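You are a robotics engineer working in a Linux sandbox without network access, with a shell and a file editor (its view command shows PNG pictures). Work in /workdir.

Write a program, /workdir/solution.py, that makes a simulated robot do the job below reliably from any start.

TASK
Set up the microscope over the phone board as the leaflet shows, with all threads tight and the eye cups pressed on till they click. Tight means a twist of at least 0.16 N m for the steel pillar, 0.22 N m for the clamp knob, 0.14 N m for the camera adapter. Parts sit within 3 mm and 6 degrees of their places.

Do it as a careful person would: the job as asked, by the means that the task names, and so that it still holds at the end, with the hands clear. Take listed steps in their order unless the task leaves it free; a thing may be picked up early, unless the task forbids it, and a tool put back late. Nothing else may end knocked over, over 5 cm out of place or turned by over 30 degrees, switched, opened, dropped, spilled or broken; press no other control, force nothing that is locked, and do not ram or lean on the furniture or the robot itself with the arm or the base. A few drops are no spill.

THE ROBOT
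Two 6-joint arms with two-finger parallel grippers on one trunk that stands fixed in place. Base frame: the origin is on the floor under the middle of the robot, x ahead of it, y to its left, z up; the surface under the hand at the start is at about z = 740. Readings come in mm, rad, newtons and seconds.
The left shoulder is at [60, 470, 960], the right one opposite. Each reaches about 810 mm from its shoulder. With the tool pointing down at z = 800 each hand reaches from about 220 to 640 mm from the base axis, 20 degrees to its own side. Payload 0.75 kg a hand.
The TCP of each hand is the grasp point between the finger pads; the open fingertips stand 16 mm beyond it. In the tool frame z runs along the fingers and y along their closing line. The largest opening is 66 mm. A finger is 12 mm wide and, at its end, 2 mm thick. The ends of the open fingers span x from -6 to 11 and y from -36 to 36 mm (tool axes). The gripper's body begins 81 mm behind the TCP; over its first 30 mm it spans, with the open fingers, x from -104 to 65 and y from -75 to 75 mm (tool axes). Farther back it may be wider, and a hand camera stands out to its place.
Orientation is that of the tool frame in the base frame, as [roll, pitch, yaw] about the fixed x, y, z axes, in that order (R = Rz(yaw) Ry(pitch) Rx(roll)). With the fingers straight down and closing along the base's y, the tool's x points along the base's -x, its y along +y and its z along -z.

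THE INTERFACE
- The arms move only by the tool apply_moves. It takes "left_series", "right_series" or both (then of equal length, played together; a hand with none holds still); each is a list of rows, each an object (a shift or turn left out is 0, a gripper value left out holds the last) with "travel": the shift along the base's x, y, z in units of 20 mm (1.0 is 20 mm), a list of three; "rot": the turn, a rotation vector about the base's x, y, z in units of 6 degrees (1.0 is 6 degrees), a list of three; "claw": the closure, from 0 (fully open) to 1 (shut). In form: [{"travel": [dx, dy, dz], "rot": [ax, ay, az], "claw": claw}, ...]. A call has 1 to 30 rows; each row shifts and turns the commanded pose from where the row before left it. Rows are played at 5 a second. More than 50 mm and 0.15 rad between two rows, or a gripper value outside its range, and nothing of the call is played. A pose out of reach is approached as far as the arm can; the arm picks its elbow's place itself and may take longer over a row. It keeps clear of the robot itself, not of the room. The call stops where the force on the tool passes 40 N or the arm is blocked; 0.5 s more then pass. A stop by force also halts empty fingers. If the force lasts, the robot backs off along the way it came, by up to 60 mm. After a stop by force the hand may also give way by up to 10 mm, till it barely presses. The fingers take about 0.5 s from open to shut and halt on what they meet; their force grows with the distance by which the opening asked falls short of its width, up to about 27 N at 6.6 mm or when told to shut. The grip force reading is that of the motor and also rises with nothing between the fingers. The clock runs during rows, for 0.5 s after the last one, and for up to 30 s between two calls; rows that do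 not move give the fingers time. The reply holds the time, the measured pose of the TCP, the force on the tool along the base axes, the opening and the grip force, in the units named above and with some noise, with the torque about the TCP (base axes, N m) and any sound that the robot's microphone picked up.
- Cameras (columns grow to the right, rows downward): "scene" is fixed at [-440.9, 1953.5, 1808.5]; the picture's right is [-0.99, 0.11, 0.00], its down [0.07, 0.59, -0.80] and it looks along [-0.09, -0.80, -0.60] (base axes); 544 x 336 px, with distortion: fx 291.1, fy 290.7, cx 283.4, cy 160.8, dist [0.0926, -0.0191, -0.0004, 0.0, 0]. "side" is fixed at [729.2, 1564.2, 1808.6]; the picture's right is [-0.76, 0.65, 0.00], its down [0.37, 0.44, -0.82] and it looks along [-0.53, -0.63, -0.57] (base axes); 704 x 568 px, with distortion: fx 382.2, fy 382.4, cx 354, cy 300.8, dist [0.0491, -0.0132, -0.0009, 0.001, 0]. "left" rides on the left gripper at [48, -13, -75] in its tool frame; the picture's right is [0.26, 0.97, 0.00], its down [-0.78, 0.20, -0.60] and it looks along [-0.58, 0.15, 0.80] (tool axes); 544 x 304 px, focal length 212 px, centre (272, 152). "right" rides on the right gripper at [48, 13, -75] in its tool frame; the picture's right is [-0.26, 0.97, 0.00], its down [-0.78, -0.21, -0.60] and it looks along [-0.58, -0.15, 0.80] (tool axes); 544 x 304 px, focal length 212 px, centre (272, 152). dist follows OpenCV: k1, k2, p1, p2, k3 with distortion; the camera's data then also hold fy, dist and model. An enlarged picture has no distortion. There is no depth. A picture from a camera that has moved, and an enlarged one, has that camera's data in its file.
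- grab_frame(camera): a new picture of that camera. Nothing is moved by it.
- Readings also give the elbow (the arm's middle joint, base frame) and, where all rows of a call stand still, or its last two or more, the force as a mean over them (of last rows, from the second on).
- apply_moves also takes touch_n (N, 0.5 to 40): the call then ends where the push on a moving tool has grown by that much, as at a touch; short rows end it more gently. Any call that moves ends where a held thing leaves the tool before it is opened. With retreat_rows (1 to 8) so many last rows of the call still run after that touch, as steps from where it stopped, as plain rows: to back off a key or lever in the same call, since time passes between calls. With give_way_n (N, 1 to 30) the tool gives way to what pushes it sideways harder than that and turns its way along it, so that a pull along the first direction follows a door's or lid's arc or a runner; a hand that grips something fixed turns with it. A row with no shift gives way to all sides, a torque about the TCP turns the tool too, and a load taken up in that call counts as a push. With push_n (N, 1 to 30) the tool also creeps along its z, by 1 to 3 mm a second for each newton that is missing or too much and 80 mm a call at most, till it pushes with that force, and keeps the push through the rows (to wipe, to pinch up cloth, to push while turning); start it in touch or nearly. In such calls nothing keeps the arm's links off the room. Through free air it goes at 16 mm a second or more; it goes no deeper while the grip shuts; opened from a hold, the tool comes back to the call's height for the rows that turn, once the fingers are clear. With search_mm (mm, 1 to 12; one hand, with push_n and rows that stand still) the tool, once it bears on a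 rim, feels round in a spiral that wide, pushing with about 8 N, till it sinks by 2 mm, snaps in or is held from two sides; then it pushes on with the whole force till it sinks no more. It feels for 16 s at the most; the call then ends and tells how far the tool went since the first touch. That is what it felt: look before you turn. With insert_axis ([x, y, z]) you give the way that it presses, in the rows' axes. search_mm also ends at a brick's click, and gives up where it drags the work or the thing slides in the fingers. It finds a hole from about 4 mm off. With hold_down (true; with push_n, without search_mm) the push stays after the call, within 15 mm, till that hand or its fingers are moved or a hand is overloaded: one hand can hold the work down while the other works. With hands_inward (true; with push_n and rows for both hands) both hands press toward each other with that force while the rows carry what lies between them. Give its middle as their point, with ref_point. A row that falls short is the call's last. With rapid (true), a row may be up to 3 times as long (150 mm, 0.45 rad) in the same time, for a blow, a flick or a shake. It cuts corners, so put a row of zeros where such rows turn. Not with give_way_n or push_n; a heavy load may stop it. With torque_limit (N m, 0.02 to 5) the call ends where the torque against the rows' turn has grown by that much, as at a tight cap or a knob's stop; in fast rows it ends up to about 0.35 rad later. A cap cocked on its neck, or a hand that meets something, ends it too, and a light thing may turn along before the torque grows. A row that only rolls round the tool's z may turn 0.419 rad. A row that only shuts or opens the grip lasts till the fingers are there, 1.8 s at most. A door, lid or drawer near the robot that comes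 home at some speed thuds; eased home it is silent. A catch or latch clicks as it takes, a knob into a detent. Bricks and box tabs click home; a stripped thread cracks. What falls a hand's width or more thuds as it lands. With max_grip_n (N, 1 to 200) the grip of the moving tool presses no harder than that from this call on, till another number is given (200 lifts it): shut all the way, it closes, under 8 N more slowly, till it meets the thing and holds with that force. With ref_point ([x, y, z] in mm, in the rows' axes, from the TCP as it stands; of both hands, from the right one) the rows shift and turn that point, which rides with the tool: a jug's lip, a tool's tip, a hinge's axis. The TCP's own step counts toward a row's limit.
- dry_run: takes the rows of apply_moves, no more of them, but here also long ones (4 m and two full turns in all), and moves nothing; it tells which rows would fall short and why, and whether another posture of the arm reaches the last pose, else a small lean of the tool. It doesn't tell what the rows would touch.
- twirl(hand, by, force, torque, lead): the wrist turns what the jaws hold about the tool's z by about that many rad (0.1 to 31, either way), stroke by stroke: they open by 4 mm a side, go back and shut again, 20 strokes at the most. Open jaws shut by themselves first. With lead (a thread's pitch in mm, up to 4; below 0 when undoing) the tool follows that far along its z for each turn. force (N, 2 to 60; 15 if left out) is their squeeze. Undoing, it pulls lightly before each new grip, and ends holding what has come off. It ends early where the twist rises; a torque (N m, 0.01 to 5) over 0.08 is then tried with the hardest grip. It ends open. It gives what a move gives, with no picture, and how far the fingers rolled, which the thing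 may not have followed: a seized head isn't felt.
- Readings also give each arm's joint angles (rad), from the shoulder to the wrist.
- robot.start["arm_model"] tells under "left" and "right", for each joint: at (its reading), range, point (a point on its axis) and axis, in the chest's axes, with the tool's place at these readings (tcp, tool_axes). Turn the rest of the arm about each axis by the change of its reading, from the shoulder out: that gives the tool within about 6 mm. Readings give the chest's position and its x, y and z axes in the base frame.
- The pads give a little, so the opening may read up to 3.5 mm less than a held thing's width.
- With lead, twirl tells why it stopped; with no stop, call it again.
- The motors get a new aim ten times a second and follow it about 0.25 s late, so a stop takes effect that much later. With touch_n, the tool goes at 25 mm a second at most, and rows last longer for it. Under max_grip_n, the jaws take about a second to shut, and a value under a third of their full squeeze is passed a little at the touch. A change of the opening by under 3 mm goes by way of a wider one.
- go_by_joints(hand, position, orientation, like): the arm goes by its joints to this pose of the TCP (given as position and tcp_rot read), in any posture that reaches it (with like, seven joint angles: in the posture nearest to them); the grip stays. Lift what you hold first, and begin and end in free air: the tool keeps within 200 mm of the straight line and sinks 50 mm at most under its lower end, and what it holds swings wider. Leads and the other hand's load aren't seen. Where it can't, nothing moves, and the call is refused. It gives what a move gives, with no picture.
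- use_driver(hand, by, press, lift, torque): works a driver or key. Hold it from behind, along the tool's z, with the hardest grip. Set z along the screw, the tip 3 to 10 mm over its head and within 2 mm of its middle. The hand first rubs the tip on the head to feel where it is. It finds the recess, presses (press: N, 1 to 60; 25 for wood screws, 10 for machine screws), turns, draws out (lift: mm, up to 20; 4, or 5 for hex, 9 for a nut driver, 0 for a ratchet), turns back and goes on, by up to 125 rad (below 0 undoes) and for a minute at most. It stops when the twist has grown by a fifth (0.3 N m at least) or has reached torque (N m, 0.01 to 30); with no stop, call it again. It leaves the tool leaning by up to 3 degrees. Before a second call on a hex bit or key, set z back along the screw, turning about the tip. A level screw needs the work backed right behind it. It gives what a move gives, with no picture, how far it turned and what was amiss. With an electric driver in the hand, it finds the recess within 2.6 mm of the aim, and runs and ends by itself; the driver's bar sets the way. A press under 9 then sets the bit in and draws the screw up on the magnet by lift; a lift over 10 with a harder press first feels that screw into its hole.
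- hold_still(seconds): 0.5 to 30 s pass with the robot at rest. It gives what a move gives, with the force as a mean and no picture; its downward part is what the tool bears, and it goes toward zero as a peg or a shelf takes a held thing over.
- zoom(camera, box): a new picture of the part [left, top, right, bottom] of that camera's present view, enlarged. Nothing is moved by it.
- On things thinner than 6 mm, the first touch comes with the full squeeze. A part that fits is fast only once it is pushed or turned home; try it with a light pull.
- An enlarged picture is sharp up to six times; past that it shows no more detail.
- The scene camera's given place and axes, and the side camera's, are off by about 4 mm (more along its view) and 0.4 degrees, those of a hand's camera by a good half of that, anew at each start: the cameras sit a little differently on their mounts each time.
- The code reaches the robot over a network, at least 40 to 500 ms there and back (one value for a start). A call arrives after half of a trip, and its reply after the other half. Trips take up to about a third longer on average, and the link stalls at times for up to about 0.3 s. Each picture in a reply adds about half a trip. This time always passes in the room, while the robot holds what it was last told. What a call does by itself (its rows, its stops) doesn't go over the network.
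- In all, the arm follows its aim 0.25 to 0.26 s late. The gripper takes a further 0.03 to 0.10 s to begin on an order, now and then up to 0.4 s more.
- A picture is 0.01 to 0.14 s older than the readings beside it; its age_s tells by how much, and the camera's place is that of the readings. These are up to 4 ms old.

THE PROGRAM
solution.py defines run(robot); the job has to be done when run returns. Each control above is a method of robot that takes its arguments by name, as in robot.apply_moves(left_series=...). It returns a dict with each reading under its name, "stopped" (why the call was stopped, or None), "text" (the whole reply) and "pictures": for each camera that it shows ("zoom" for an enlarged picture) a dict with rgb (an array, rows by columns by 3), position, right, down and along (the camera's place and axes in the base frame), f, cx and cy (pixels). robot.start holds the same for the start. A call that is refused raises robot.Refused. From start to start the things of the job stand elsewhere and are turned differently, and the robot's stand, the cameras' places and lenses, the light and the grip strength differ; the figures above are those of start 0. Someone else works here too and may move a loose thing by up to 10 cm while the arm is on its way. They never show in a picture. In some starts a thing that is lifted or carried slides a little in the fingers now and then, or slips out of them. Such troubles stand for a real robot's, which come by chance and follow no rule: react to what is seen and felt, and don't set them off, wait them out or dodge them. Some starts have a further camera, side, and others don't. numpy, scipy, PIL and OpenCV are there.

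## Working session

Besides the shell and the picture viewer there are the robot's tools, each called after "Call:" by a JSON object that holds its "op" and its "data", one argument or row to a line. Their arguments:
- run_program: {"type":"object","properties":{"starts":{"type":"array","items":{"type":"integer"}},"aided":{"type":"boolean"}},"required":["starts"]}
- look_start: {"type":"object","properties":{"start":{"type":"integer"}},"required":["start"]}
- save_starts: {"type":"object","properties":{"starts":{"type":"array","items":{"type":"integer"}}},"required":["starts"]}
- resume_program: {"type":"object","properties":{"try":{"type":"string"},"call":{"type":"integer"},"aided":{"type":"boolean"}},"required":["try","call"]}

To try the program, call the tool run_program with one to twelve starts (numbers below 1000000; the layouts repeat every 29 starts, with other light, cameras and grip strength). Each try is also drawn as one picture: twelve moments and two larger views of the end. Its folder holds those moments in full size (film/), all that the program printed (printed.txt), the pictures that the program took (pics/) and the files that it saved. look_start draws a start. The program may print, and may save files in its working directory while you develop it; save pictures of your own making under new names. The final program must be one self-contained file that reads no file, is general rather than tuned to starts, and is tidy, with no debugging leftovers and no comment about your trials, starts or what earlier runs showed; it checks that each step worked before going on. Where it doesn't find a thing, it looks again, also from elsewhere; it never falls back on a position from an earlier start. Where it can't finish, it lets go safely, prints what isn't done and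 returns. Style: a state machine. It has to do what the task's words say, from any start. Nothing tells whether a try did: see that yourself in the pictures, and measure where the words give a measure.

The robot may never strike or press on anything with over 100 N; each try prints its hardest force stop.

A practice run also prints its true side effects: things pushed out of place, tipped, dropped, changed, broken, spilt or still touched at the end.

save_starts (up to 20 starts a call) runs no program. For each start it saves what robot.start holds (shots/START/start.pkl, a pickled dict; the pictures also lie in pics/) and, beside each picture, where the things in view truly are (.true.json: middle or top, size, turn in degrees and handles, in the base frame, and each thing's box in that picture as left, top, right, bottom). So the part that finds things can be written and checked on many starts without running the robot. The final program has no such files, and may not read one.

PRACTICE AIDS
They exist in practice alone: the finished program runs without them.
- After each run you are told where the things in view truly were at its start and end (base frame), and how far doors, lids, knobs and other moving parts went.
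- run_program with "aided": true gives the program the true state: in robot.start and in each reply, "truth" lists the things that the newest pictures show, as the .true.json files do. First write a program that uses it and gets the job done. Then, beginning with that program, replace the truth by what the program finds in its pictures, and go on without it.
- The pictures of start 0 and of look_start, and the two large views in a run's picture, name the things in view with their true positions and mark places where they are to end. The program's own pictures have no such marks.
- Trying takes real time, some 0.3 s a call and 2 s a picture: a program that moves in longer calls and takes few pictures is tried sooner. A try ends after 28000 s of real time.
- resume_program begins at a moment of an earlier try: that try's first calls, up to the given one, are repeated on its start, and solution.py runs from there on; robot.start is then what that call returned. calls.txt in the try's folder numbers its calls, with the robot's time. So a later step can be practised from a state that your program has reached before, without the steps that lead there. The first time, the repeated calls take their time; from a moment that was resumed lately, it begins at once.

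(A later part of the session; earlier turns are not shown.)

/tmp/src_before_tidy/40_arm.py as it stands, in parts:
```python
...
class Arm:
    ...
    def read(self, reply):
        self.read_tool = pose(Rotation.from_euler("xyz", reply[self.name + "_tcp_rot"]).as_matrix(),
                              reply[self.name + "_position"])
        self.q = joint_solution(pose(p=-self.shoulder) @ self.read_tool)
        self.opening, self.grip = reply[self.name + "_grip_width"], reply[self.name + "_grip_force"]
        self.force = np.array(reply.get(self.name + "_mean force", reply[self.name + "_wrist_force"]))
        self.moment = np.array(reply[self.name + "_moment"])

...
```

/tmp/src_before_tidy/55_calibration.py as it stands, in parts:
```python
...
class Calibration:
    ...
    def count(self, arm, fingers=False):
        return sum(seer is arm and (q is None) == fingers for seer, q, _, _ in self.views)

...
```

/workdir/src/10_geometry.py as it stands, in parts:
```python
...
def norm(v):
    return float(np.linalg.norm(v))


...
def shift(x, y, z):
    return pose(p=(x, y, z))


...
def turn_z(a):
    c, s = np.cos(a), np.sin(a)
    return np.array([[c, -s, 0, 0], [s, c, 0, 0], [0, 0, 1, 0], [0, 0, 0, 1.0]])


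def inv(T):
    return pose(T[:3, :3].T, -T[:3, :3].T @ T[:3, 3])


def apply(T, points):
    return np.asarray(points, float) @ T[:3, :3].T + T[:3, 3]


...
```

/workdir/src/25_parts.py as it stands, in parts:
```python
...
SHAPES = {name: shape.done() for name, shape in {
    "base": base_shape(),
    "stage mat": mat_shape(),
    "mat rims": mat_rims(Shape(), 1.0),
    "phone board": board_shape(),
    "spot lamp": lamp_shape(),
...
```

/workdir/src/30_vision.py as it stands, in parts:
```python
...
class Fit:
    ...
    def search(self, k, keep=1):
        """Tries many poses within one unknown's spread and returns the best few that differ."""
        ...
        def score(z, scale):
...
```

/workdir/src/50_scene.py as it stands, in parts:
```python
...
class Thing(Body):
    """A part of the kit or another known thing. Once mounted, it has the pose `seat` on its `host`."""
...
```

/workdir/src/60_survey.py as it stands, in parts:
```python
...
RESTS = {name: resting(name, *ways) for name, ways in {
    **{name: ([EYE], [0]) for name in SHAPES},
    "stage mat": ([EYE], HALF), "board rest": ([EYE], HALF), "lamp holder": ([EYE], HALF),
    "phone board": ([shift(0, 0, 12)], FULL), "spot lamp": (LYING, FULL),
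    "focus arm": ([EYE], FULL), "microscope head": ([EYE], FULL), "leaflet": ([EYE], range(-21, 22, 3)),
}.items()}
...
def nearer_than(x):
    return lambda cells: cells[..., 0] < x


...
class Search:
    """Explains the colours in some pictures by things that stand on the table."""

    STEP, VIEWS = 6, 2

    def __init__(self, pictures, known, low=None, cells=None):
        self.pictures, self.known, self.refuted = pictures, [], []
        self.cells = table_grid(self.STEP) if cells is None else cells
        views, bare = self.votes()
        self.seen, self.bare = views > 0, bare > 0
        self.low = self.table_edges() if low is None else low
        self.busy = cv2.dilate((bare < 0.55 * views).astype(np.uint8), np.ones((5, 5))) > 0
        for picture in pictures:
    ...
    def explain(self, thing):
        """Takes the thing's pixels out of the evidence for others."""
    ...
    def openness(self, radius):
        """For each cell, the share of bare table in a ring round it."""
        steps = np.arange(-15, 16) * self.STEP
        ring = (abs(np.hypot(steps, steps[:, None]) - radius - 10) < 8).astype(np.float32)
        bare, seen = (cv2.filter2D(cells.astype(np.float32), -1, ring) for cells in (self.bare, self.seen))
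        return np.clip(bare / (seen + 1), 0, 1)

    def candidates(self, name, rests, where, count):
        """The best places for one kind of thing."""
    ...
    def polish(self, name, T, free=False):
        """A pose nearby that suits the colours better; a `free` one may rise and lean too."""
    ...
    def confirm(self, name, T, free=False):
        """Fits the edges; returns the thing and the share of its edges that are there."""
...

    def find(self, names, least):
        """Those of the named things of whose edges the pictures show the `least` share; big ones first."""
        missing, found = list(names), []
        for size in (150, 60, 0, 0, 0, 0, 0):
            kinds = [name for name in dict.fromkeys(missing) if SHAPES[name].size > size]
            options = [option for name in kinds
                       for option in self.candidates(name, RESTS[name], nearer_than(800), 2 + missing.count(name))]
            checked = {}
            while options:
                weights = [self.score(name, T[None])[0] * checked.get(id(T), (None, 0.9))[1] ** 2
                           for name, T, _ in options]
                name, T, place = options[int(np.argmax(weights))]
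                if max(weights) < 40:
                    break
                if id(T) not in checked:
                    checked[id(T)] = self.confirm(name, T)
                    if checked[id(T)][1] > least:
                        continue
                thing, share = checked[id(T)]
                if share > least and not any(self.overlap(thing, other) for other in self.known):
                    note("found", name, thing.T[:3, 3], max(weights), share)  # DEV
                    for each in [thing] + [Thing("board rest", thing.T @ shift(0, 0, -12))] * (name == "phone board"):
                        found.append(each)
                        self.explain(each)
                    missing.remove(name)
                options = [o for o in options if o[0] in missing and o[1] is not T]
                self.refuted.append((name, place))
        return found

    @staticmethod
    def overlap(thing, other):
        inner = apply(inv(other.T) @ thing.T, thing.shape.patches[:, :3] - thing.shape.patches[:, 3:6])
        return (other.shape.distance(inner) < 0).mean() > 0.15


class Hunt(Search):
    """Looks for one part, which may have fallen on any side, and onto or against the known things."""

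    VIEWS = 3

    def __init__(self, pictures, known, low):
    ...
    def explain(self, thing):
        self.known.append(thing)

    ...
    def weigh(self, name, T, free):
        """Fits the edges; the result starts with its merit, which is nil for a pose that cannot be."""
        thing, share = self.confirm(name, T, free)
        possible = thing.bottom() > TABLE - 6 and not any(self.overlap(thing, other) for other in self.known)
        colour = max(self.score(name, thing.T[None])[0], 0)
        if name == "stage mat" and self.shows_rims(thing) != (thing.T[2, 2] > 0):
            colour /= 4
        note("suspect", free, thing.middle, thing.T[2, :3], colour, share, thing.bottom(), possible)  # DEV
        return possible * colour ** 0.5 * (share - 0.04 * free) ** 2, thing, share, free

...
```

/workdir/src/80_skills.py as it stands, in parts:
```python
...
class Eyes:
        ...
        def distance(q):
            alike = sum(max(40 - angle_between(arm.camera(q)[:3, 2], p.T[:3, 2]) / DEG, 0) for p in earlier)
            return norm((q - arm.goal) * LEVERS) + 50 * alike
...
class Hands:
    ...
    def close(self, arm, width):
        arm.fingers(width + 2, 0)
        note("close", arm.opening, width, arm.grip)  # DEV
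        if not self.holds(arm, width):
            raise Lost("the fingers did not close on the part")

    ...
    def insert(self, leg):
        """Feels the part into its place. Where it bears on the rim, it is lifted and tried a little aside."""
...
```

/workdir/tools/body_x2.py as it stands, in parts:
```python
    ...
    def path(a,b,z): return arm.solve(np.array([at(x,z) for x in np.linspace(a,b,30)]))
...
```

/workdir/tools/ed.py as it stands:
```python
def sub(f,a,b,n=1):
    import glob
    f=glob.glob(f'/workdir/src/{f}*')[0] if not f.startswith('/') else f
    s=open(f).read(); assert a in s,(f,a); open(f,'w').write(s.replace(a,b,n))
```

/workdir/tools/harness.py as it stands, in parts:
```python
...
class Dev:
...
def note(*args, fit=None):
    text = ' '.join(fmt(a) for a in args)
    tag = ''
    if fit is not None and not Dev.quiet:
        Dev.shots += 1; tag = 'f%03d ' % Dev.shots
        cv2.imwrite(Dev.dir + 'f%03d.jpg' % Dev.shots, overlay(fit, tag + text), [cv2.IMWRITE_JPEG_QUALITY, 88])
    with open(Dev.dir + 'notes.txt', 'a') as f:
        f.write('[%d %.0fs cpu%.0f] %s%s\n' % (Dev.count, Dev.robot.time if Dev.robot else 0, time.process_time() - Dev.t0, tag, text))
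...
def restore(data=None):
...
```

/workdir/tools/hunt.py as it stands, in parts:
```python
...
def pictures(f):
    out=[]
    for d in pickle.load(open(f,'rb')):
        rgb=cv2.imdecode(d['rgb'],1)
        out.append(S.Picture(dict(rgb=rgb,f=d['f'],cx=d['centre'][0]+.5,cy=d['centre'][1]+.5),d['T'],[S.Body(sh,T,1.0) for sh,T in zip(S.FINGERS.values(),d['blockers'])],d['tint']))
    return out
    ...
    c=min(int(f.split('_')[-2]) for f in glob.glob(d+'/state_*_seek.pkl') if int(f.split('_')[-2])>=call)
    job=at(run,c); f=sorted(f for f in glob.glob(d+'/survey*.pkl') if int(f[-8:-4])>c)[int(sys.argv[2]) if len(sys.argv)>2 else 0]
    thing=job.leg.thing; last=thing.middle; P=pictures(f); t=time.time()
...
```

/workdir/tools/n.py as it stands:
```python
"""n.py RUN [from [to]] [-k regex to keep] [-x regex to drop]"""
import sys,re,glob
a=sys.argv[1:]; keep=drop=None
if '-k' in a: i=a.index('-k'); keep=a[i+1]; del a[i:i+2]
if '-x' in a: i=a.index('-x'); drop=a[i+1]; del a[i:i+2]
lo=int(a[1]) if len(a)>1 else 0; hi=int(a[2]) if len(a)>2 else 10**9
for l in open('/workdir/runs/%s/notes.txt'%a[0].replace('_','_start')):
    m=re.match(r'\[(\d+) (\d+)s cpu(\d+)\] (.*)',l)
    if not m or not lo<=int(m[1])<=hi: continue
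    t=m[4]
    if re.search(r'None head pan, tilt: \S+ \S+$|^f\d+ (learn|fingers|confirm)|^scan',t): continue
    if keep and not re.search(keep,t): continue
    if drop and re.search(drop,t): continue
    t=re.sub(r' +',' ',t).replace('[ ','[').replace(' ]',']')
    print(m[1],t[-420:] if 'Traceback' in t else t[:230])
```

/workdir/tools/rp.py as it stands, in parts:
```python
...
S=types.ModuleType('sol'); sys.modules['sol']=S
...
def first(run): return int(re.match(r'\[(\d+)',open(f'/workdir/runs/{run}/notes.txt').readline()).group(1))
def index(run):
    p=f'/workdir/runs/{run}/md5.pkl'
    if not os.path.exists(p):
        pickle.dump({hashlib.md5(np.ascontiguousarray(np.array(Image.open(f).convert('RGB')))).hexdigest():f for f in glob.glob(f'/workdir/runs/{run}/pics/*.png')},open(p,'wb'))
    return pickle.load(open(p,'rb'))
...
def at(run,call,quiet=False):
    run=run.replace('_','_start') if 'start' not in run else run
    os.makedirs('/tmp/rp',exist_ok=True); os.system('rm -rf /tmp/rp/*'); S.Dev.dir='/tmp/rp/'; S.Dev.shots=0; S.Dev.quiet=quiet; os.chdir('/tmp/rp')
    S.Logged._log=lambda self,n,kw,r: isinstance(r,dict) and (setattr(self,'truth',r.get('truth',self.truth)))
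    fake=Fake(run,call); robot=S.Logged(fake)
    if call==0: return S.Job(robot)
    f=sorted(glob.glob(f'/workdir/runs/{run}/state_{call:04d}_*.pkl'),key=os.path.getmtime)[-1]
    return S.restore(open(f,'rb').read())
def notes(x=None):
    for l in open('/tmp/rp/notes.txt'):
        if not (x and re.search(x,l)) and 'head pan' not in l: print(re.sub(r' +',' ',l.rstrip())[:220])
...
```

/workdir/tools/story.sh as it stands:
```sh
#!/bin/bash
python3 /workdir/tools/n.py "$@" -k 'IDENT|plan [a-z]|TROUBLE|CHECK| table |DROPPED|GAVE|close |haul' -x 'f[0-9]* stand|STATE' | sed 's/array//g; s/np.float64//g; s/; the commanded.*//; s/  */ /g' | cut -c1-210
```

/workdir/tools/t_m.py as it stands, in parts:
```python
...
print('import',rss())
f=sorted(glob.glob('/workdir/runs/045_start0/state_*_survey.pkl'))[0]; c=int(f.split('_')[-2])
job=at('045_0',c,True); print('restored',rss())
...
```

View /tmp/m.png

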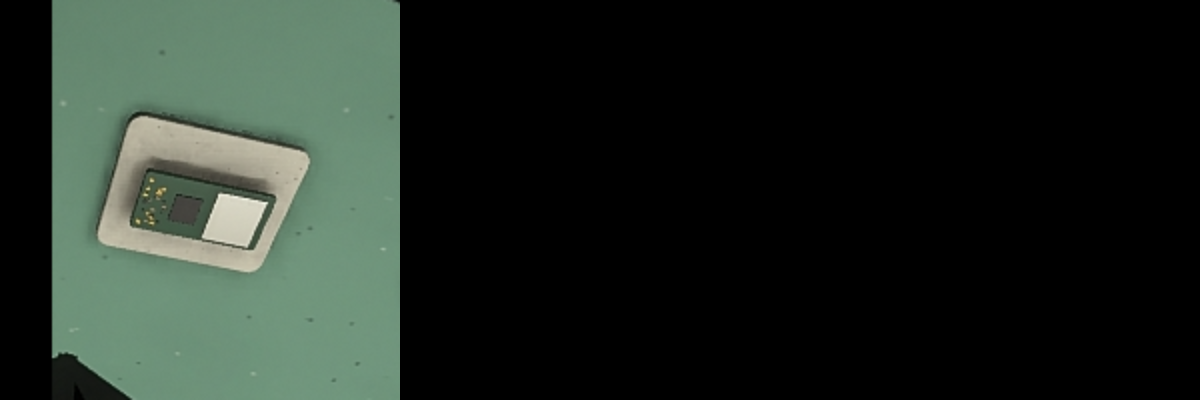

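```bash
cd /workdir && cat > /tmp/a.py <<'EOF'
from hunt import *
job=at('047_33',58)
P=pictures('/workdir/runs/047_start33/survey0104.pkl')
print(len(P))
s=S.Search(P,job.scene.things,None)
T=S.shift(339,138,752)@S.turn_z(-85*S.DEG+np.pi/2)
for dz in (0,90,180,270):
    T2=s.polish('phone board',T@S.turn_z(dz*S.DEG))
    print(dz,T2[:3,3],s.score('phone board',T2[None]), s.confirm('phone board',T2)[1])
i=np.linalg.norm(s.cells[...,:2]-(339,138),axis=-1); k=np.unravel_index(i.argmin(),i.shape)
print(s.busy[k],s.openness(min(S.SHAPES['phone board'].size,70))[k],S.SHAPES['phone board'].size)
for n,T,p in s.candidates('phone board',S.RESTS['phone board'],S.nearer_than(800),8): print(T[:3,3],s.score(n,T[None]))
EOF
tools/py /tmp/a.py; for r in runs/04[57]_* runs/03[78]_*; do echo $r $(grep -m1 "found phone board" $r/notes.txt | cut -d']' -f2-); done
```

```text
20
0 [342.   140.07 752.  ] [698.2] 0.8358823288486221
90 [333.69 134.52 752.  ] [557.06] 0.31250111453252866
180 [327.63 139.07 752.  ] [328.61] 0.544633840984663
270 [335.17 136.91 752.  ] [372.57] 0.3514926387469968
True 0.5641026 33.07496203225553
[ 569.46 -399.78  752.  ] [2338.92]
[ 565.58 -364.41  752.  ] [2543.58]
[ 589.25 -351.6   752.  ] [2532.37]
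[ 572.46 -359.43  752.  ] [2814.06]
[ 566.68 -360.53  752.  ] [2761.23]
[ 565.26 -365.37  752.  ] [1856.01]
[555.57 355.18 752.  ] [730.72]
[547.59 359.04 752.  ] [447.19]
[ 665.93 -233.5   752.  ] [764.99]
[ 658.1  -248.09  752.  ] [686.23]
[ 697.05 -376.05  752.  ] [689.03]
[ 697.71 -366.36  752.  ] [874.52]
[613.37 456.91 752.  ] [2060.26]
[611.88 458.99 752.  ] [2058.25]
[ 562.1  -340.98  752.  ] [1518.18]
[ 565.24 -341.11  752.  ] [1319.22]
runs/045_start0 found phone board [391.63 307.33 751.91] 1344.82 0.81
runs/045_start10
runs/045_start11
runs/045_start13 found phone board [377.51 280.67 752.13] 1251.94 0.86
runs/045_start14
runs/045_start15 found phone board [325.99 244.31 751.98] 954.83 0.73
runs/045_start17 found phone board [344.85 315.46 751.86] 936.39 0.81
runs/045_start2 found phone board [380.21 183.77 752.44] 1698.20 0.92
runs/045_start5
runs/045_start6
runs/045_start7 found phone board [429.32 190.65 751.99] 1754.69 0.89
runs/045_start8 found phone board [319.66 246.69 751.99] 1318.02 0.79
runs/047_start31 found phone board [380.85 185.4 752.47] 1639.27 0.92
runs/047_start33 found phone board [609.68 455.81 751.13] 617.36 0.55
runs/047_start38 found phone board [291.49 270.56 751.8 ] 1018.74 0.84
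runs/047_start41 found phone board [317.96 290.44 752. ] 879.88 0.80
runs/047_start42 found phone board [378.64 278.78 752.33] 1983.59 0.87
runs/047_start44 found phone board [327.03 245.23 752.06] 1870.82 0.89
runs/047_start45 found phone board [281.82 258.05 752.4 ] 2676.94 0.90
runs/047_start48 found phone board [328.2 304.09 752.15] 2037.14 0.89
runs/037_start0 found phone board [391.55 307.13 751.92] 1432.90 0.80
runs/037_start1 found phone board [283.53 256.2 752.07] 3258.05 0.95
runs/037_start13 found phone board [378.32 280.91 752.05] 1312.58 0.86
runs/037_start3 found phone board [453.87 281.85 751.76] 1937.09 0.86
runs/037_start4 found phone board [342.32 137.53 752.05] 1436.07 0.89
runs/037_start5 found phone board [366.1 141.52 751.6 ] 1174.15 0.77
runs/037_start6 found phone board [346.08 210.78 752.31] 1152.12 0.80
runs/037_start7 found phone board [429.23 190.96 752. ] 1907.11 0.90
runs/038_start10 found phone board [293.38 300.59 752.51] 763.49 0.79
runs/038_start11 found phone board [331.26 332.64 751.98] 1194.60 0.74
runs/038_start12 found phone board [318.84 289.16 751.97] 2136.33 0.87
runs/038_start14 found phone board [274.81 177.7 752.66] 1233.03 0.93
runs/038_start15 found phone board [326.55 245.4 752.12] 1875.89 0.84
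runs/038_start16 found phone board [281.38 257.04 751.81] 2474.02 0.93
runs/038_start17 found phone board [344.72 315.72 751.85] 867.28 0.79
runs/038_start19 found phone board [328.38 303.78 752.14] 3009.97 0.86
runs/038_start2 found phone board [380.12 184.24 752.19] 608.04 0.81
runs/038_start3 found phone board [454.25 282.07 752.1 ] 1122.55 0.87
runs/038_start8 found phone board [319.46 246.59 752.01] 1206.28 0.79
runs/038_start9 found phone board [292.7 269.53 752.27] 838.74 0.81
```

```bash
cd /workdir && cat > /tmp/a.py <<'EOF'
import glob,re,collections,numpy as np
F=collections.defaultdict(list); C=collections.defaultdict(list)
for r in sorted(glob.glob('/workdir/runs/0[34]*_start*')):
    try: L=open(r+'/notes.txt').read().split('\n')
    except: continue
    fs=[];cs=[]
    for l in L:
        if 'STATE clear' in l: break
        m=re.search(r'\] (?:f\d+ )?(found|confirm) ([a-z ]+) \[(.*?)\].* (\S+)$',l)
        if m: (fs if m[1]=='found' else cs).append((m[2],np.array(m[3].split(),float),float(m[4])))
    for n,p,s in fs: F[n].append((s,r[-11:]))
    for n,p,s in cs:
        if not any(n==a and np.linalg.norm(p-q)<40 for a,q,_ in fs): C[n].append((s,r[-11:]))
for n in F: print(n,len(F[n]),'true low',[(s,r.split('/')[-1].replace('_start','_')) for s,r in sorted(F[n])[:5]],'\n      false high',[s for s,r in sorted(C[n])[::-1][:8]])
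EOF
python3 /tmp/a.py
```

```text
leaflet 64 true low [(0.53, '037_5'), (0.69, '038_17'), (0.69, '038_19'), (0.72, '035_12'), (0.73, '035_10')] 
      false high [0.71, 0.44, 0.21, 0.2, 0.2, 0.12, 0.12, 0.11]
focus arm 64 true low [(0.76, '035_13'), (0.76, '036_13'), (0.76, '045_13'), (0.78, '037_13'), (0.79, '047_42')] 
      false high [0.92, 0.91, 0.89, 0.79, 0.68, 0.66, 0.56, 0.53]
microscope head 64 true low [(0.66, '038_15'), (0.67, '035_5'), (0.69, '045_7'), (0.69, '038_17'), (0.69, '045_17')] 
      false high [0.24, 0.21, 0.21, 0.19, 0.19, 0.18, 0.14, 0.13]
steel pillar 64 true low [(0.61, '034_18'), (0.68, '044_18'), (0.69, '047_42'), (0.71, '038_3'), (0.72, '038_8')] 
      false high [0.31, 0.31, 0.31, 0.29, 0.29, 0.27, 0.25, 0.19]
stage mat 60 true low [(0.76, '034_18'), (0.77, '044_18'), (0.77, '047_42'), (0.79, '047_31'), (0.81, '036_5')] 
      false high [0.95, 0.95, 0.95, 0.95, 0.93, 0.91, 0.9, 0.9]
blue camera 59 true low [(0.68, '038_17'), (0.68, '045_17'), (0.73, '047_31'), (0.85, '047_48'), (0.87, '038_9')] 
      false high []
lamp holder 60 true low [(0.59, '034_0'), (0.59, '036_0'), (0.59, '037_0'), (0.6, '045_0'), (0.61, '035_0')] 
      false high [0.55, 0.53, 0.47, 0.35, 0.35, 0.32, 0.25, 0.24]
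eye cup 116 true low [(0.6, '034_18'), (0.66, '036_10'), (0.66, '044_18'), (0.67, '034_18'), (0.67, '047_33')] 
      false high [0.47, 0.34, 0.34, 0.34, 0.33, 0.32, 0.32, 0.11]
spot lamp 115 true low [(0.57, '038_16'), (0.58, '037_0'), (0.59, '038_19'), (0.64, '035_10'), (0.65, '047_38')] 
      false high [0.8, 0.79, 0.72, 0.62, 0.61, 0.6, 0.6, 0.6]
phone board 59 true low [(0.55, '047_33'), (0.73, '045_15'), (0.74, '038_11'), (0.77, '036_5'), (0.77, '037_5')] 
      false high [0.94, 0.94, 0.93, 0.93, 0.93, 0.93, 0.92, 0.92]
eyepiece 114 true low [(0.71, '038_14'), (0.71, '047_42'), (0.72, '034_14'), (0.72, '047_42'), (0.73, '037_1')] 
      false high [0.8, 0.37, 0.3, 0.28, 0.26, 0.22, 0.19, 0.18]
clamp knob 59 true low [(0.61, '047_31'), (0.67, '036_10'), (0.68, '038_10'), (0.77, '047_44'), (0.78, '045_17')] 
      false high [0.7, 0.68, 0.67, 0.67, 0.64, 0.64, 0.61, 0.61]
brass washer 57 true low [(0.58, '038_9'), (0.67, '038_17'), (0.71, '045_17'), (0.78, '044_18'), (0.8, '034_18')] 
      false high []
red collar 58 true low [(0.61, '047_31'), (0.84, '047_48'), (0.89, '038_3'), (0.89, '038_9'), (0.9, '034_0')] 
      false high []
camera adapter 57 true low [(0.67, '045_15'), (0.71, '038_15'), (0.73, '045_17'), (0.73, '047_38'), (0.74, '036_3')] 
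      false high [0.27, 0.24, 0.23, 0.22, 0.21, 0.2, 0.19, 0.19]
```

```bash
cd /workdir && cat > /tmp/t1.py <<'EOF'
import sys; sys.path.insert(0,'/workdir/tools')
from ed import sub
s=open('/workdir/src/60_survey.py').read()
a=s.index('    def find(self, names, least):'); b=s.index('    @staticmethod\n    def overlap')
new='''    def find(self, names, least):
        """Those of the named things of whose edges the pictures show the `least` share; big ones first.
        The search goes on for a thing that shows only faintly, and a clearer one takes its place."""
        missing, found = list(names), {}
        for size in (150, 60, 0, 0, 0, 0, 0):
            wanted = missing + [thing.name for thing, share in found.items() if share < self.CLEAR]
            options = [option for name in dict.fromkeys(wanted) if SHAPES[name].size > size
                       for option in self.candidates(name, RESTS[name], nearer_than(800), 2 + wanted.count(name))]
            checked = {}
            while options:
                weights = [self.score(name, T[None])[0] * checked.get(id(T), (None, 0.9))[1] ** 2
                           for name, T, _ in options]
                name, T, place = options[int(np.argmax(weights))]
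                if max(weights) < 40:
                    break
                if id(T) not in checked:
                    checked[id(T)] = self.confirm(name, T)
                    if checked[id(T)][1] > least:
                        continue
                thing, share = checked[id(T)]
                rival = None if name in missing else min((t for t in found if t.name == name), key=found.get)
                needed = max(found[rival] + 0.12, self.CLEAR + 0.04) if rival else least
                if share > needed and not any(self.overlap(thing, other) for other in self.known):
                    note("found", name, thing.T[:3, 3], max(weights), share)  # DEV
                    if rival:
                        del found[rival]
                    else:
                        missing.remove(name)
                    found[thing] = share
                    for each in self.with_rest(thing):
                        self.explain(each)
                    if share >= self.CLEAR:
                        wanted.remove(name)
                options = [o for o in options if o[0] in wanted and o[1] is not T]
                self.refuted.append((name, place))
        return [each for thing in found for each in self.with_rest(thing)]

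    @staticmethod
    def with_rest(thing):
        return [thing] + [Thing("board rest", thing.T @ shift(0, 0, -12))] * (thing.name == "phone board")

'''
open('/workdir/src/60_survey.py','w').write(s[:a]+new+s[b:])
sub('60','    STEP, VIEWS = 6, 2\n','    STEP, VIEWS, CLEAR = 6, 2, 0.66\n')
sub('60','''        colour = max(self.score(name, thing.T[None])[0], 0)
''','''        if thing.shape.high[2] < 10 and abs(thing.T[2, 2]) < 0.85:
            possible &= any(self.clearance(thing, other).min() < 6 for other in self.known)
        colour = max(self.score(name, thing.T[None])[0], 0)
''')
sub('60','''    @staticmethod
    def overlap(thing, other):
        inner = apply(inv(other.T) @ thing.T, thing.shape.patches[:, :3] - thing.shape.patches[:, 3:6])
        return (other.shape.distance(inner) < 0).mean() > 0.15
''','''    @staticmethod
    def clearance(thing, other):
        """The distances from the other thing of points just under the thing's surface."""
        inner = thing.shape.patches[:, :3] - thing.shape.patches[:, 3:6]
        return other.shape.distance(apply(inv(other.T) @ thing.T, inner))

    def overlap(self, thing, other):
        return (self.clearance(thing, other) < 0).mean() > 0.15
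''')
sub('60','''        """Fits the edges; the result starts with its merit, which is nil for a pose that cannot be."""''',
'''        """Fits the edges; the result starts with its merit, which is nil for a pose that cannot be:
        one in the table or in a known thing, or that of a flat part on its edge with nothing to lean on."""''')
EOF
python3 /tmp/t1.py; grep -n "overlap" src/*; cat > tools/resurvey.py <<'EOF'
"""resurvey.py RUN...: the survey's search again on its saved pictures; prints what differs from the truth"""
from hunt import *
from collections import Counter
for run in sys.argv[1:]:
    d='/workdir/runs/'+run.replace('_','_start')
    c=min(int(f.split('_')[-2]) for f in glob.glob(d+'/state_*_survey.pkl'))
    job=S.restore(open(glob.glob(d+'/state_%04d_survey.pkl'%c)[0],'rb').read()); S.Dev.quiet=True; S.Dev.dir='/tmp/rs%d_'%os.getpid()
    open(S.Dev.dir+'notes.txt','w').close()
    P=pictures(sorted(glob.glob(d+'/survey*.pkl'))[0]); t=time.process_time()
    names=[s.name for s in job.steps]+['leaflet','lamp holder']
    s=S.Search(P,job.scene.things,None); F=s.find(names,0.52)
    old=[(m[1],np.array(m[2].split(),float)) for m in re.finditer(r'\] found ([a-z ]+) \[(.*?)\]',open(d+'/notes.txt').read())]
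    new=[(x.name,x.T[:3,3].round()) for x in F if x.name!='board rest' and not any(n==x.name and np.linalg.norm(p-x.T[:3,3])<8 for n,p in old)]
    N=open(S.Dev.dir+'notes.txt').read()
    late=[(m[1],float(m[2])) for m in re.finditer(r'confirm ([a-z ]+) \[.*\] (\S+)',N[N.rfind('found'):]) if float(m[2])>0.5]
    print(run,'cpu %.0f'%(time.process_time()-t),'founds',N.count('found'),'missing',list(Counter(names)-Counter(x.name for x in F)),'changed',new,'late',late,flush=True)
EOF
(tools/py tools/resurvey.py 047_33 037_5 037_0 038_16 038_9 > /tmp/o1 2>&1 & tools/py tools/resurvey.py 047_31 038_19 044_18 047_38 035_10 > /tmp/o2 2>&1; wait); cat /tmp/o1 /tmp/o2 | cut -c1-400
```

```text
src/60_survey.py:234:                if share > needed and not any(self.overlap(thing, other) for other in self.known):
src/60_survey.py:259:    def overlap(self, thing, other):
src/60_survey.py:314:        possible = thing.bottom() > TABLE - 6 and not any(self.overlap(thing, other) for other in self.known)
047_33 cpu 58 founds 19 missing [] changed [('phone board', array([343., 140., 752.]))] late []
037_5 cpu 37 founds 19 missing [] changed [('leaflet', array([704., -89., 740.]))] late []
037_0 cpu 89 founds 18 missing [] changed [] late []
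038_16 cpu 96 founds 18 missing [] changed [] late [('spot lamp', 0.54)]
038_9 cpu 44 founds 18 missing [] changed [] late []
047_31 cpu 55 founds 18 missing [] changed [] late [('lamp holder', 0.55)]
038_19 cpu 85 founds 18 missing [] changed [] late []
044_18 cpu 44 founds 18 missing [] changed [] late [('eye cup', 0.57), ('eye cup', 0.57)]
047_38 cpu 105 founds 18 missing [] changed [] late []
035_10 cpu 83 founds 18 missing [] changed [] late []
```

```bash
cd /workdir && for r in 047_42 047_48 047_31 047_38 047_41; do echo "== $r"; grep -n -B3 "TROUBLE" runs/${r/_/_start}/notes.txt | grep -vE "STATE|^--" | cut -d' ' -f1,4- | sed 's/  */ /g' | cut -c1-190; done
```

```text
== 047_42
138-[181 crept -1.88 [-0.94 1.11 0.29] 1.70 [-0.4 -1.6 1.6]
139-[183 crept -1.88 [-0.44 1.02 0.9 ] 1.60 [-1.3 -0.1 1.4]
140-[185 close 0.00 26 25.40
141:[185 TROUBLE take the fingers did not close on the part
232-[212 crept -1.76 [-0.08 -1.85 -2. ] 2.95 [-2.2 -5.5 0.7]
233-[214 crept -1.76 [-0.24 1.05 0.79] 1.63 [-0.5 -2.3 1.8]
234-[216 close 0.10 26 25.20
235:[216 TROUBLE take the fingers did not close on the part
333-[244 crept -2.61 [0.26 2.06 3.01] 4.10 [-0.8 -2. 1.7]
334-[246 crept -2.61 [-0.96 0.38 -0.73] 1.34 [-3.2 -6.1 1.9]
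335-[248 close 0.10 26 25.10
336:[248 TROUBLE take the fingers did not close on the part
== 047_48
430-[555 sights [0 0 0 0 0 0 0 0 0 0 0 0 0]
431-[559 f138 hand focus arm 1 0 0.80 [ 0.36 0.02 -0.03 -0.11 -0.89 0.08] open 32.00
433:[560 TROUBLE put something is in the left hand's way
614-[837 f177 stand clamp knob 0.78 0.86 of 64 arm [-0.06 -0.04 0.42 -0.03 -0.09 -0. ] play [ 0.07 -0.05 0.42 0.01 0. -0. ] swivel [-0.06]
615-[837 height 1.62 2.04 [([592.0, -67.0, 936.0], 113.0, 0, [925.0, 947.0])]
616-[847 close 0.10 39.60 16.30
617:[847 TROUBLE screw the fingers did not close on the part
== 047_31
250-[336 feed 10.50 [-0.29 -0.58 13.49] [-0.19 0.21 0.21] [-1. -0.7 15.6] 12.70
251-[339 f098 hand spot lamp 1 0 0.72 [-0.12 -0.09 0.01 -0.04 0.15 -0. ] open 12.70
252-[339 f099 stand base 0.86 0.86 of 75 arm [ 0.04 0.26 0.54 0.07 -0.01 0. ] play [0. 0.01 0.03 0. 0. 0. ] swivel []
253:[339 TROUBLE put the spot lamp does not go in
343-[467 feed 10.50 [ 0.04 0.39 12.91] [-0.1 0.57 -0.13] [-2.2 -1.3 14.4] 12.70
344-[470 f126 hand spot lamp 1 0 0.70 [-0.08 0.09 0.02 0.11 0.15 -0.03] open 12.70
345-[470 f127 stand base 0.88 0.85 of 75 arm [0.06 0.07 0.53 0. 0.01 0.04] play [ 0.01 0. 0.03 -0.01 0.01 0. ] swivel []
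346:[470 TROUBLE put the spot lamp does not go in
641-[850 sights [ 0. 0. 0. 0. 0. 13.55 0. 26.23 0. 21.51 0. 38.79 0. ]
642-[853 f212 hand focus arm 1 0 0.73 [ 0.83 -0.03 0.01 -0.05 -1.78 -0.1 ] open 31.70
643-[853 f213 stand steel pillar 0.50 0.60 of 27 arm [-0.03 -0.15 -0.45 -0. 0.03 -0.02] play [ 0. -0.01 -0.03 0.01 0. 0. ] swivel []
644:[853 TROUBLE hover the focus arm sits badly in the hand
== 047_38
144-[185 sights [44.9 33.48 36.67 43.87 23.7 18.05 0. 5.55 0. 22.21 0. 0. 0. ]
145-[186 REPLY apply_moves stopped in row 11 (right hand): the held thing left the tool; the commanded pose is now the measured one stopped in row 11 (right hand): the held thing left the to
146:[186 TROUBLE hover the right arm was stopped: stopped in row 11 (right hand): the held thing left the tool; the commanded pose is now the measured one
243-[243 f105 hand phone board 1 0 0.85 [-0.04 1.12 -0.74 0.54 0.19 0.11] open 24.80
245-[243 sights [45.79 33.38 36.02 48.6 24. 25.82 46.38 17.09 45.86 27.24 62.97 0. 14.3 ]
246:[246 TROUBLE hover the phone board slipped out
400-[395 f171 table steel pillar 0.82 [ 0.12 0.67 -0.33 -0.04 0.1 0. ]
401-[399 close 27.20 28 33.10
402-[400 lifted lag [-0.33 21.58 6.87 0.12 -0.48 2.76] [-1.1 2. -5.6]
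403:[401 TROUBLE take the steel pillar slipped out
485-[451 f204 table steel pillar 0.64 [ 2.18 -0.08 -0.6 -0.23 -0.26 0. ]
486-[457 close 27.00 28 33.40
487-[458 lifted lag [-0.49 11.99 6.54 -8.4 -2.37 2.22] [0.2 0. 0.2]
488:[459 TROUBLE take the steel pillar slipped out
== 047_41
121-[162 sights [50.3 32.65 0. 45.18 19.91 0. 51.89 0. 45.35 0. 64.06 0. 25.97]
122-[163 REPLY apply_moves stopped in row 9 (right hand): the held thing left the tool; the commanded pose is now the measured one stopped in row 9 (right hand): the held thing left the tool
123:[163 TROUBLE hover the right arm was stopped: stopped in row 9 (right hand): the held thing left the tool; the commanded pose is now the measured one
284-[275 crept 2.01 [-0.46 -1.12 -0.1 ] 1.34 [-3.4 -1.9 4.7]
285-[277 close 12.70 13.80 23.20
286-[278 lifted lag [-0.03 -0.39 0.05 8.18 -0.42 -6.58] [ 1.1 0.9 -2.5]
287:[279 TROUBLE take the spot lamp slipped out
641-[639 sights [ 0. 0. 2.45 0. 0. 17.25 0. 25.3 0. 21.38 0. 36.88 0. ]
642-[642 f231 hand focus arm 1 0 0.72 [ 4.16 -0.04 1.12 -0.07 -8.2 -0.16] open 31.70
643-[642 f232 stand steel pillar 0.42 0.55 of 26 arm [ 0.16 0.07 -0.42 -0.03 0. -0. ] play [ 0.01 0.01 -0.02 -0.01 0. -0. ] swivel []
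644:[642 TROUBLE hover the focus arm sits badly in the hand
1059-[1211 plan eyepiece right tilt 0 hold 2 total 0.70 pick 0.11 put 0.60 stop 0 [480.7 -96.76 952.86]
1061-[1214 f317 table eyepiece 0.04 [-2.81 8.7 0.03 -0.04 -0.04 0. ]
1062:[1214 TROUBLE take the eyepiece is not where it was
```

```bash
cd /workdir && python3 tools/n.py 047_42 160 290 -x 'suspect |confirm|sights|scan ' | cut -c1-170 | head -70; echo; python3 tools/n.py 047_48 826 880 -x 'suspect |confirm|sights|scan ' | cut -c1-210 | head -40
```

```text
160 crept 0.41 [0.2 -0.71 -0.11] 0.89 [-0.5 1. 1.8]
162 close 24.90 26 32.00
163 lifted lag [-0.2 0.29 0.45 -0.13 -3.9 -2.9] [-0.9 -0.5 -3.1]
164 f059 hand phone board 1 0 0.85 [0.19 0.55 0.63 0.41 -0.64 -0.03] open 24.90
164 STATE hover phone board
167 f060 hand phone board 1 0 0.89 [-0.03 0. 0.17 0.37 -0.38 -0.] open 24.90
167 STATE put phone board
169 STATE release phone board
172 f061 table phone board 0.91 [-0.03 -0.62 -1.59 0.6 -0.1 -0.22]
172 STATE plan phone board
172 plan phone board right tilt 12 hold 4 total 8.98 pick 4.47 put 4.28 stop 0 [506.2 -61.64 766.]
172 STATE take phone board
178 f062 table phone board 0.93 [1.14 -2.33 -1.54 -0.86 -0.09 -0.31]
181 crept -1.88 [-0.94 1.11 0.29] 1.70 [-0.4 -1.6 1.6]
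183 crept -1.88 [-0.44 1.02 0.9] 1.60 [-1.3 -0.1 1.4]
185 close 0.00 26 25.40
185 TROUBLE take the fingers did not close on the part
185 STATE recover phone board
187 STATE seek phone board
195 SUSPECTS [(array([332.28, 39.39, 742.36]), np.float64(0.88))] [([329.0, 40.0, 742.0], -152.0, 0, [740.0, 745.0])]
205 IDENTIFIED [(array([331.32, 40.1 , 741.8]), array([0., -0., 1.]), np.float64(0.9))] [([329.0, 40.0, 742.0], -152.0, 0, [740.0, 745.0])]
205 STATE plan phone board
205 STATE clear phone board
205 STATE plan phone board
205 plan phone board right tilt -12 hold 10 total 10.69 pick 5.72 put 4.13 stop 0 [506.2 -61.64 766.]
205 STATE take phone board
208 f102 table phone board 0.91 [0.09 0.65 -1.14 0.13 -0.17 -0.05]
212 crept -1.76 [-0.08 -1.85 -2.] 2.95 [-2.2 -5.5 0.7]
214 crept -1.76 [-0.24 1.05 0.79] 1.63 [-0.5 -2.3 1.8]
216 close 0.10 26 25.20
216 TROUBLE take the fingers did not close on the part
216 STATE recover phone board
218 STATE seek phone board
226 SUSPECTS [(array([328.56, 49.12, 742.08]), np.float64(0.81))] [([325.0, 49.0, 742.0], -152.0, 0, [740.0, 745.0])]
236 IDENTIFIED [(array([327.35, 49.92, 740.72]), array([0.01, 0. , 1.]), np.float64(0.9))] [([325.0, 49.0, 742.0], -152.0, 0, [740.0, 745.0])]
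236 STATE plan phone board
236 STATE clear phone board
236 STATE plan phone board
236 plan phone board right tilt 12 hold 4 total 21.08 pick 16.57 put 4.28 stop 0 [506.2 -61.64 766.]
236 STATE take phone board
239 f145 table phone board 0.94 [0.2 -0.37 -0.88 -0.73 0.02 -0.23]
242 crept -2.61 [-1.18 0.51 -0.92] 1.82 [-3.1 -6.7 1.2]
244 crept -2.61 [0.26 2.06 3.01] 4.10 [-0.8 -2. 1.7]
246 crept -2.61 [-0.96 0.38 -0.73] 1.34 [-3.2 -6.1 1.9]
248 close 0.10 26 25.10
248 TROUBLE take the fingers did not close on the part
248 STATE recover phone board
250 STATE seek phone board
258 SUSPECTS [(array([327.77, 52.34, 742.51]), np.float64(0.85))] [([325.0, 52.0, 742.0], -152.0, 0, [740.0, 745.0])]
269 IDENTIFIED [(array([326.76, 52.55, 741.57]), array([0.01, 0. , 1.]), np.float64(0.88))] [([325.0, 52.0, 742.0], -152.0, 0, [740.0, 745.0])]
269 STATE plan phone board
269 STATE clear phone board
269 STATE plan phone board
269 plan phone board right tilt -12 hold 10 total 18.13 pick 13.17 put 4.13 stop 0 [506.2 -61.64 766.]
269 STATE take phone board
272 f185 table phone board 0.91 [0.47 0.33 -1.06 0.08 -0.01 0.26]
277 crept -1.92 [-0.27 -0.29 -0.75] 1.00 [-1.7 -4.9 1.2]
279 close 24.60 26 31.80
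280 lifted lag [-0.42 -3.07 1.83 -2.38 -2.95 -1.33] [0.9 1. -2.6]
281 f186 hand phone board 1 0 0.91 [-0.09 -0.68 -0.76 -0.03 -0.47 0.02] open 24.60
281 STATE hover phone board
285 f187 hand phone board 1 0 0.86 [-0.06 -0.18 -0.51 -0.47 -0.19 0.03] open 24.60
285 f188 stand stage mat 0.91 0.89 of 84 arm [-0.01 -0.34 0.02 -0.23 -0.17 -0.22] play [-0.16 0.19 -0.06 -0.02 -0.02 0.05] swivel []
285 STATE put phone board
288 try 0 [0. 0.] [0.62 -0.07 4.34]
290 f189 hand phone board 1 0 0.76 [0.04 0.08 0.26 0.46 0.01 0.12] open 24.60
290 f190 stand stage mat 0.82 0.82 of 73 arm [-0.07 -0.64 -0.31 -0.09 -0.14 -0.19] play [-0.06 -0.14 -0.04 -0.05 -0.03 -0.14] swivel []
290  lay [0.32 1.16 -0.05] 2.71 [-0.9 -1.3 2.8]

831 close 37.60 39.60 33.00
832  piece 1457 at -21 twist 0.11 rise 0.00 [0.5 0.08 -0.01] 37.60
833  piece 1489 at -53 twist 0.14 rise 0.03 [-0.01 -0.53 -0.18] 37.30
834  piece 1521 at -85 twist 0.09 rise -0.06 [0.44 -0.48 0.11] 37.30
837 f177 stand clamp knob 0.78 0.86 of 64 arm [-0.06 -0.04 0.42 -0.03 -0.09 -0.] play [0.07 -0.05 0.42 0.01 0. -0.] swivel [-0.06]
837 height 1.62 2.04 [([592.0, -67.0, 936.0], 113.0, 0, [925.0, 947.0])]
847 close 0.10 39.60 16.30
847 TROUBLE screw the fingers did not close on the part
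847 STATE recover clamp knob
848 STATE inspect clamp knob
851 f178 stand base 0.83 0.80 of 144 arm [-0.49 -0.34 0.34 -0.1 0.14 -0.] play [-0.08 -0.12 0.03 -0.02 0.02 -0.04] swivel [-0.16]
851 f179 stand base 0.83 0.80 of 144 arm [-0.48 -0.34 0.32 -0.1 0.13 0.] play [-0.01 0. 0.03 -0.02 0.01 0.] swivel [-0.01]
854 f180 stand clamp knob 0.79 0.81 of 43 arm [-0.19 -0.37 0.23 -0.16 0.11 -0.03] play [-0.04 -0.23 0.55 0.08 0.51 0.] swivel [-0.04]
854 CHECK clamp knob [-0.04 -0.23 2.17 0.08 0.51 0.] [([592.0, -67.0, 936.0], 113.0, 0, [925.0, 947.0])]
854 STATE plan clamp knob
854 plan clamp knob right tilt 45 hold 6 total 5.79 pick 0.46 put 4.92 stop 0 [588.47 -69. 923.3]
854 STATE seize clamp knob
857 f181 stand clamp knob 0.86 0.89 of 67 arm [0.04 0.47 -0.05 -0.07 -0.12 0.03] play [0.03 -0.15 0.12 -0.25 -0.28 0.] swivel [0.12]
862 close 38.00 39.60 33.00
862 STATE screw clamp knob
862 sweep -85.00 10.00
863  piece 1549 at -28 twist 0.06 rise -0.05 [0.71 0.33 -0.35] 38.00
864  piece 1578 at -57 twist 0.14 rise 0.04 [0.54 -0.18 0.2] 38.00
865  piece 1606 at -85 twist 0.16 rise 0.02 [0.68 -0.12 -0.03] 38.00
868 f182 stand clamp knob 0.78 0.87 of 59 arm [0.57 -0.16 0.24 -0.1 -0.12 -0.01] play [0.08 -0.08 0.41 0.01 0.01 -0.] swivel [-0.14]
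868 height 1.32 1.74 [([592.0, -67.0, 936.0], 28.0, 0, [925.0, 947.0])]
871 close 38.00 39.60 33.00
872  piece 1638 at -21 twist 0.08 rise -0.02 [0.08 0.02 -0.5] 38.00
873  piece 1670 at -53 twist 0.11 rise 0.01 [-0.48 -0.51 -0.24] 38.00
874  piece 1702 at -85 twist 0.14 rise -0.01 [-0.48 -0.48 -0.14] 38.00
877 f183 stand clamp knob 0.77 0.86 of 58 arm [-0.37 -0.14 0.03 -0.15 -0.12 0.] play [0.04 -0.03 0.39 0.01 0. -0.] swivel [-0.05]
877 height 0.99 1.38 [([592.0, -67.0, 936.0], -67.0, 0, [925.0, 947.0])]
```

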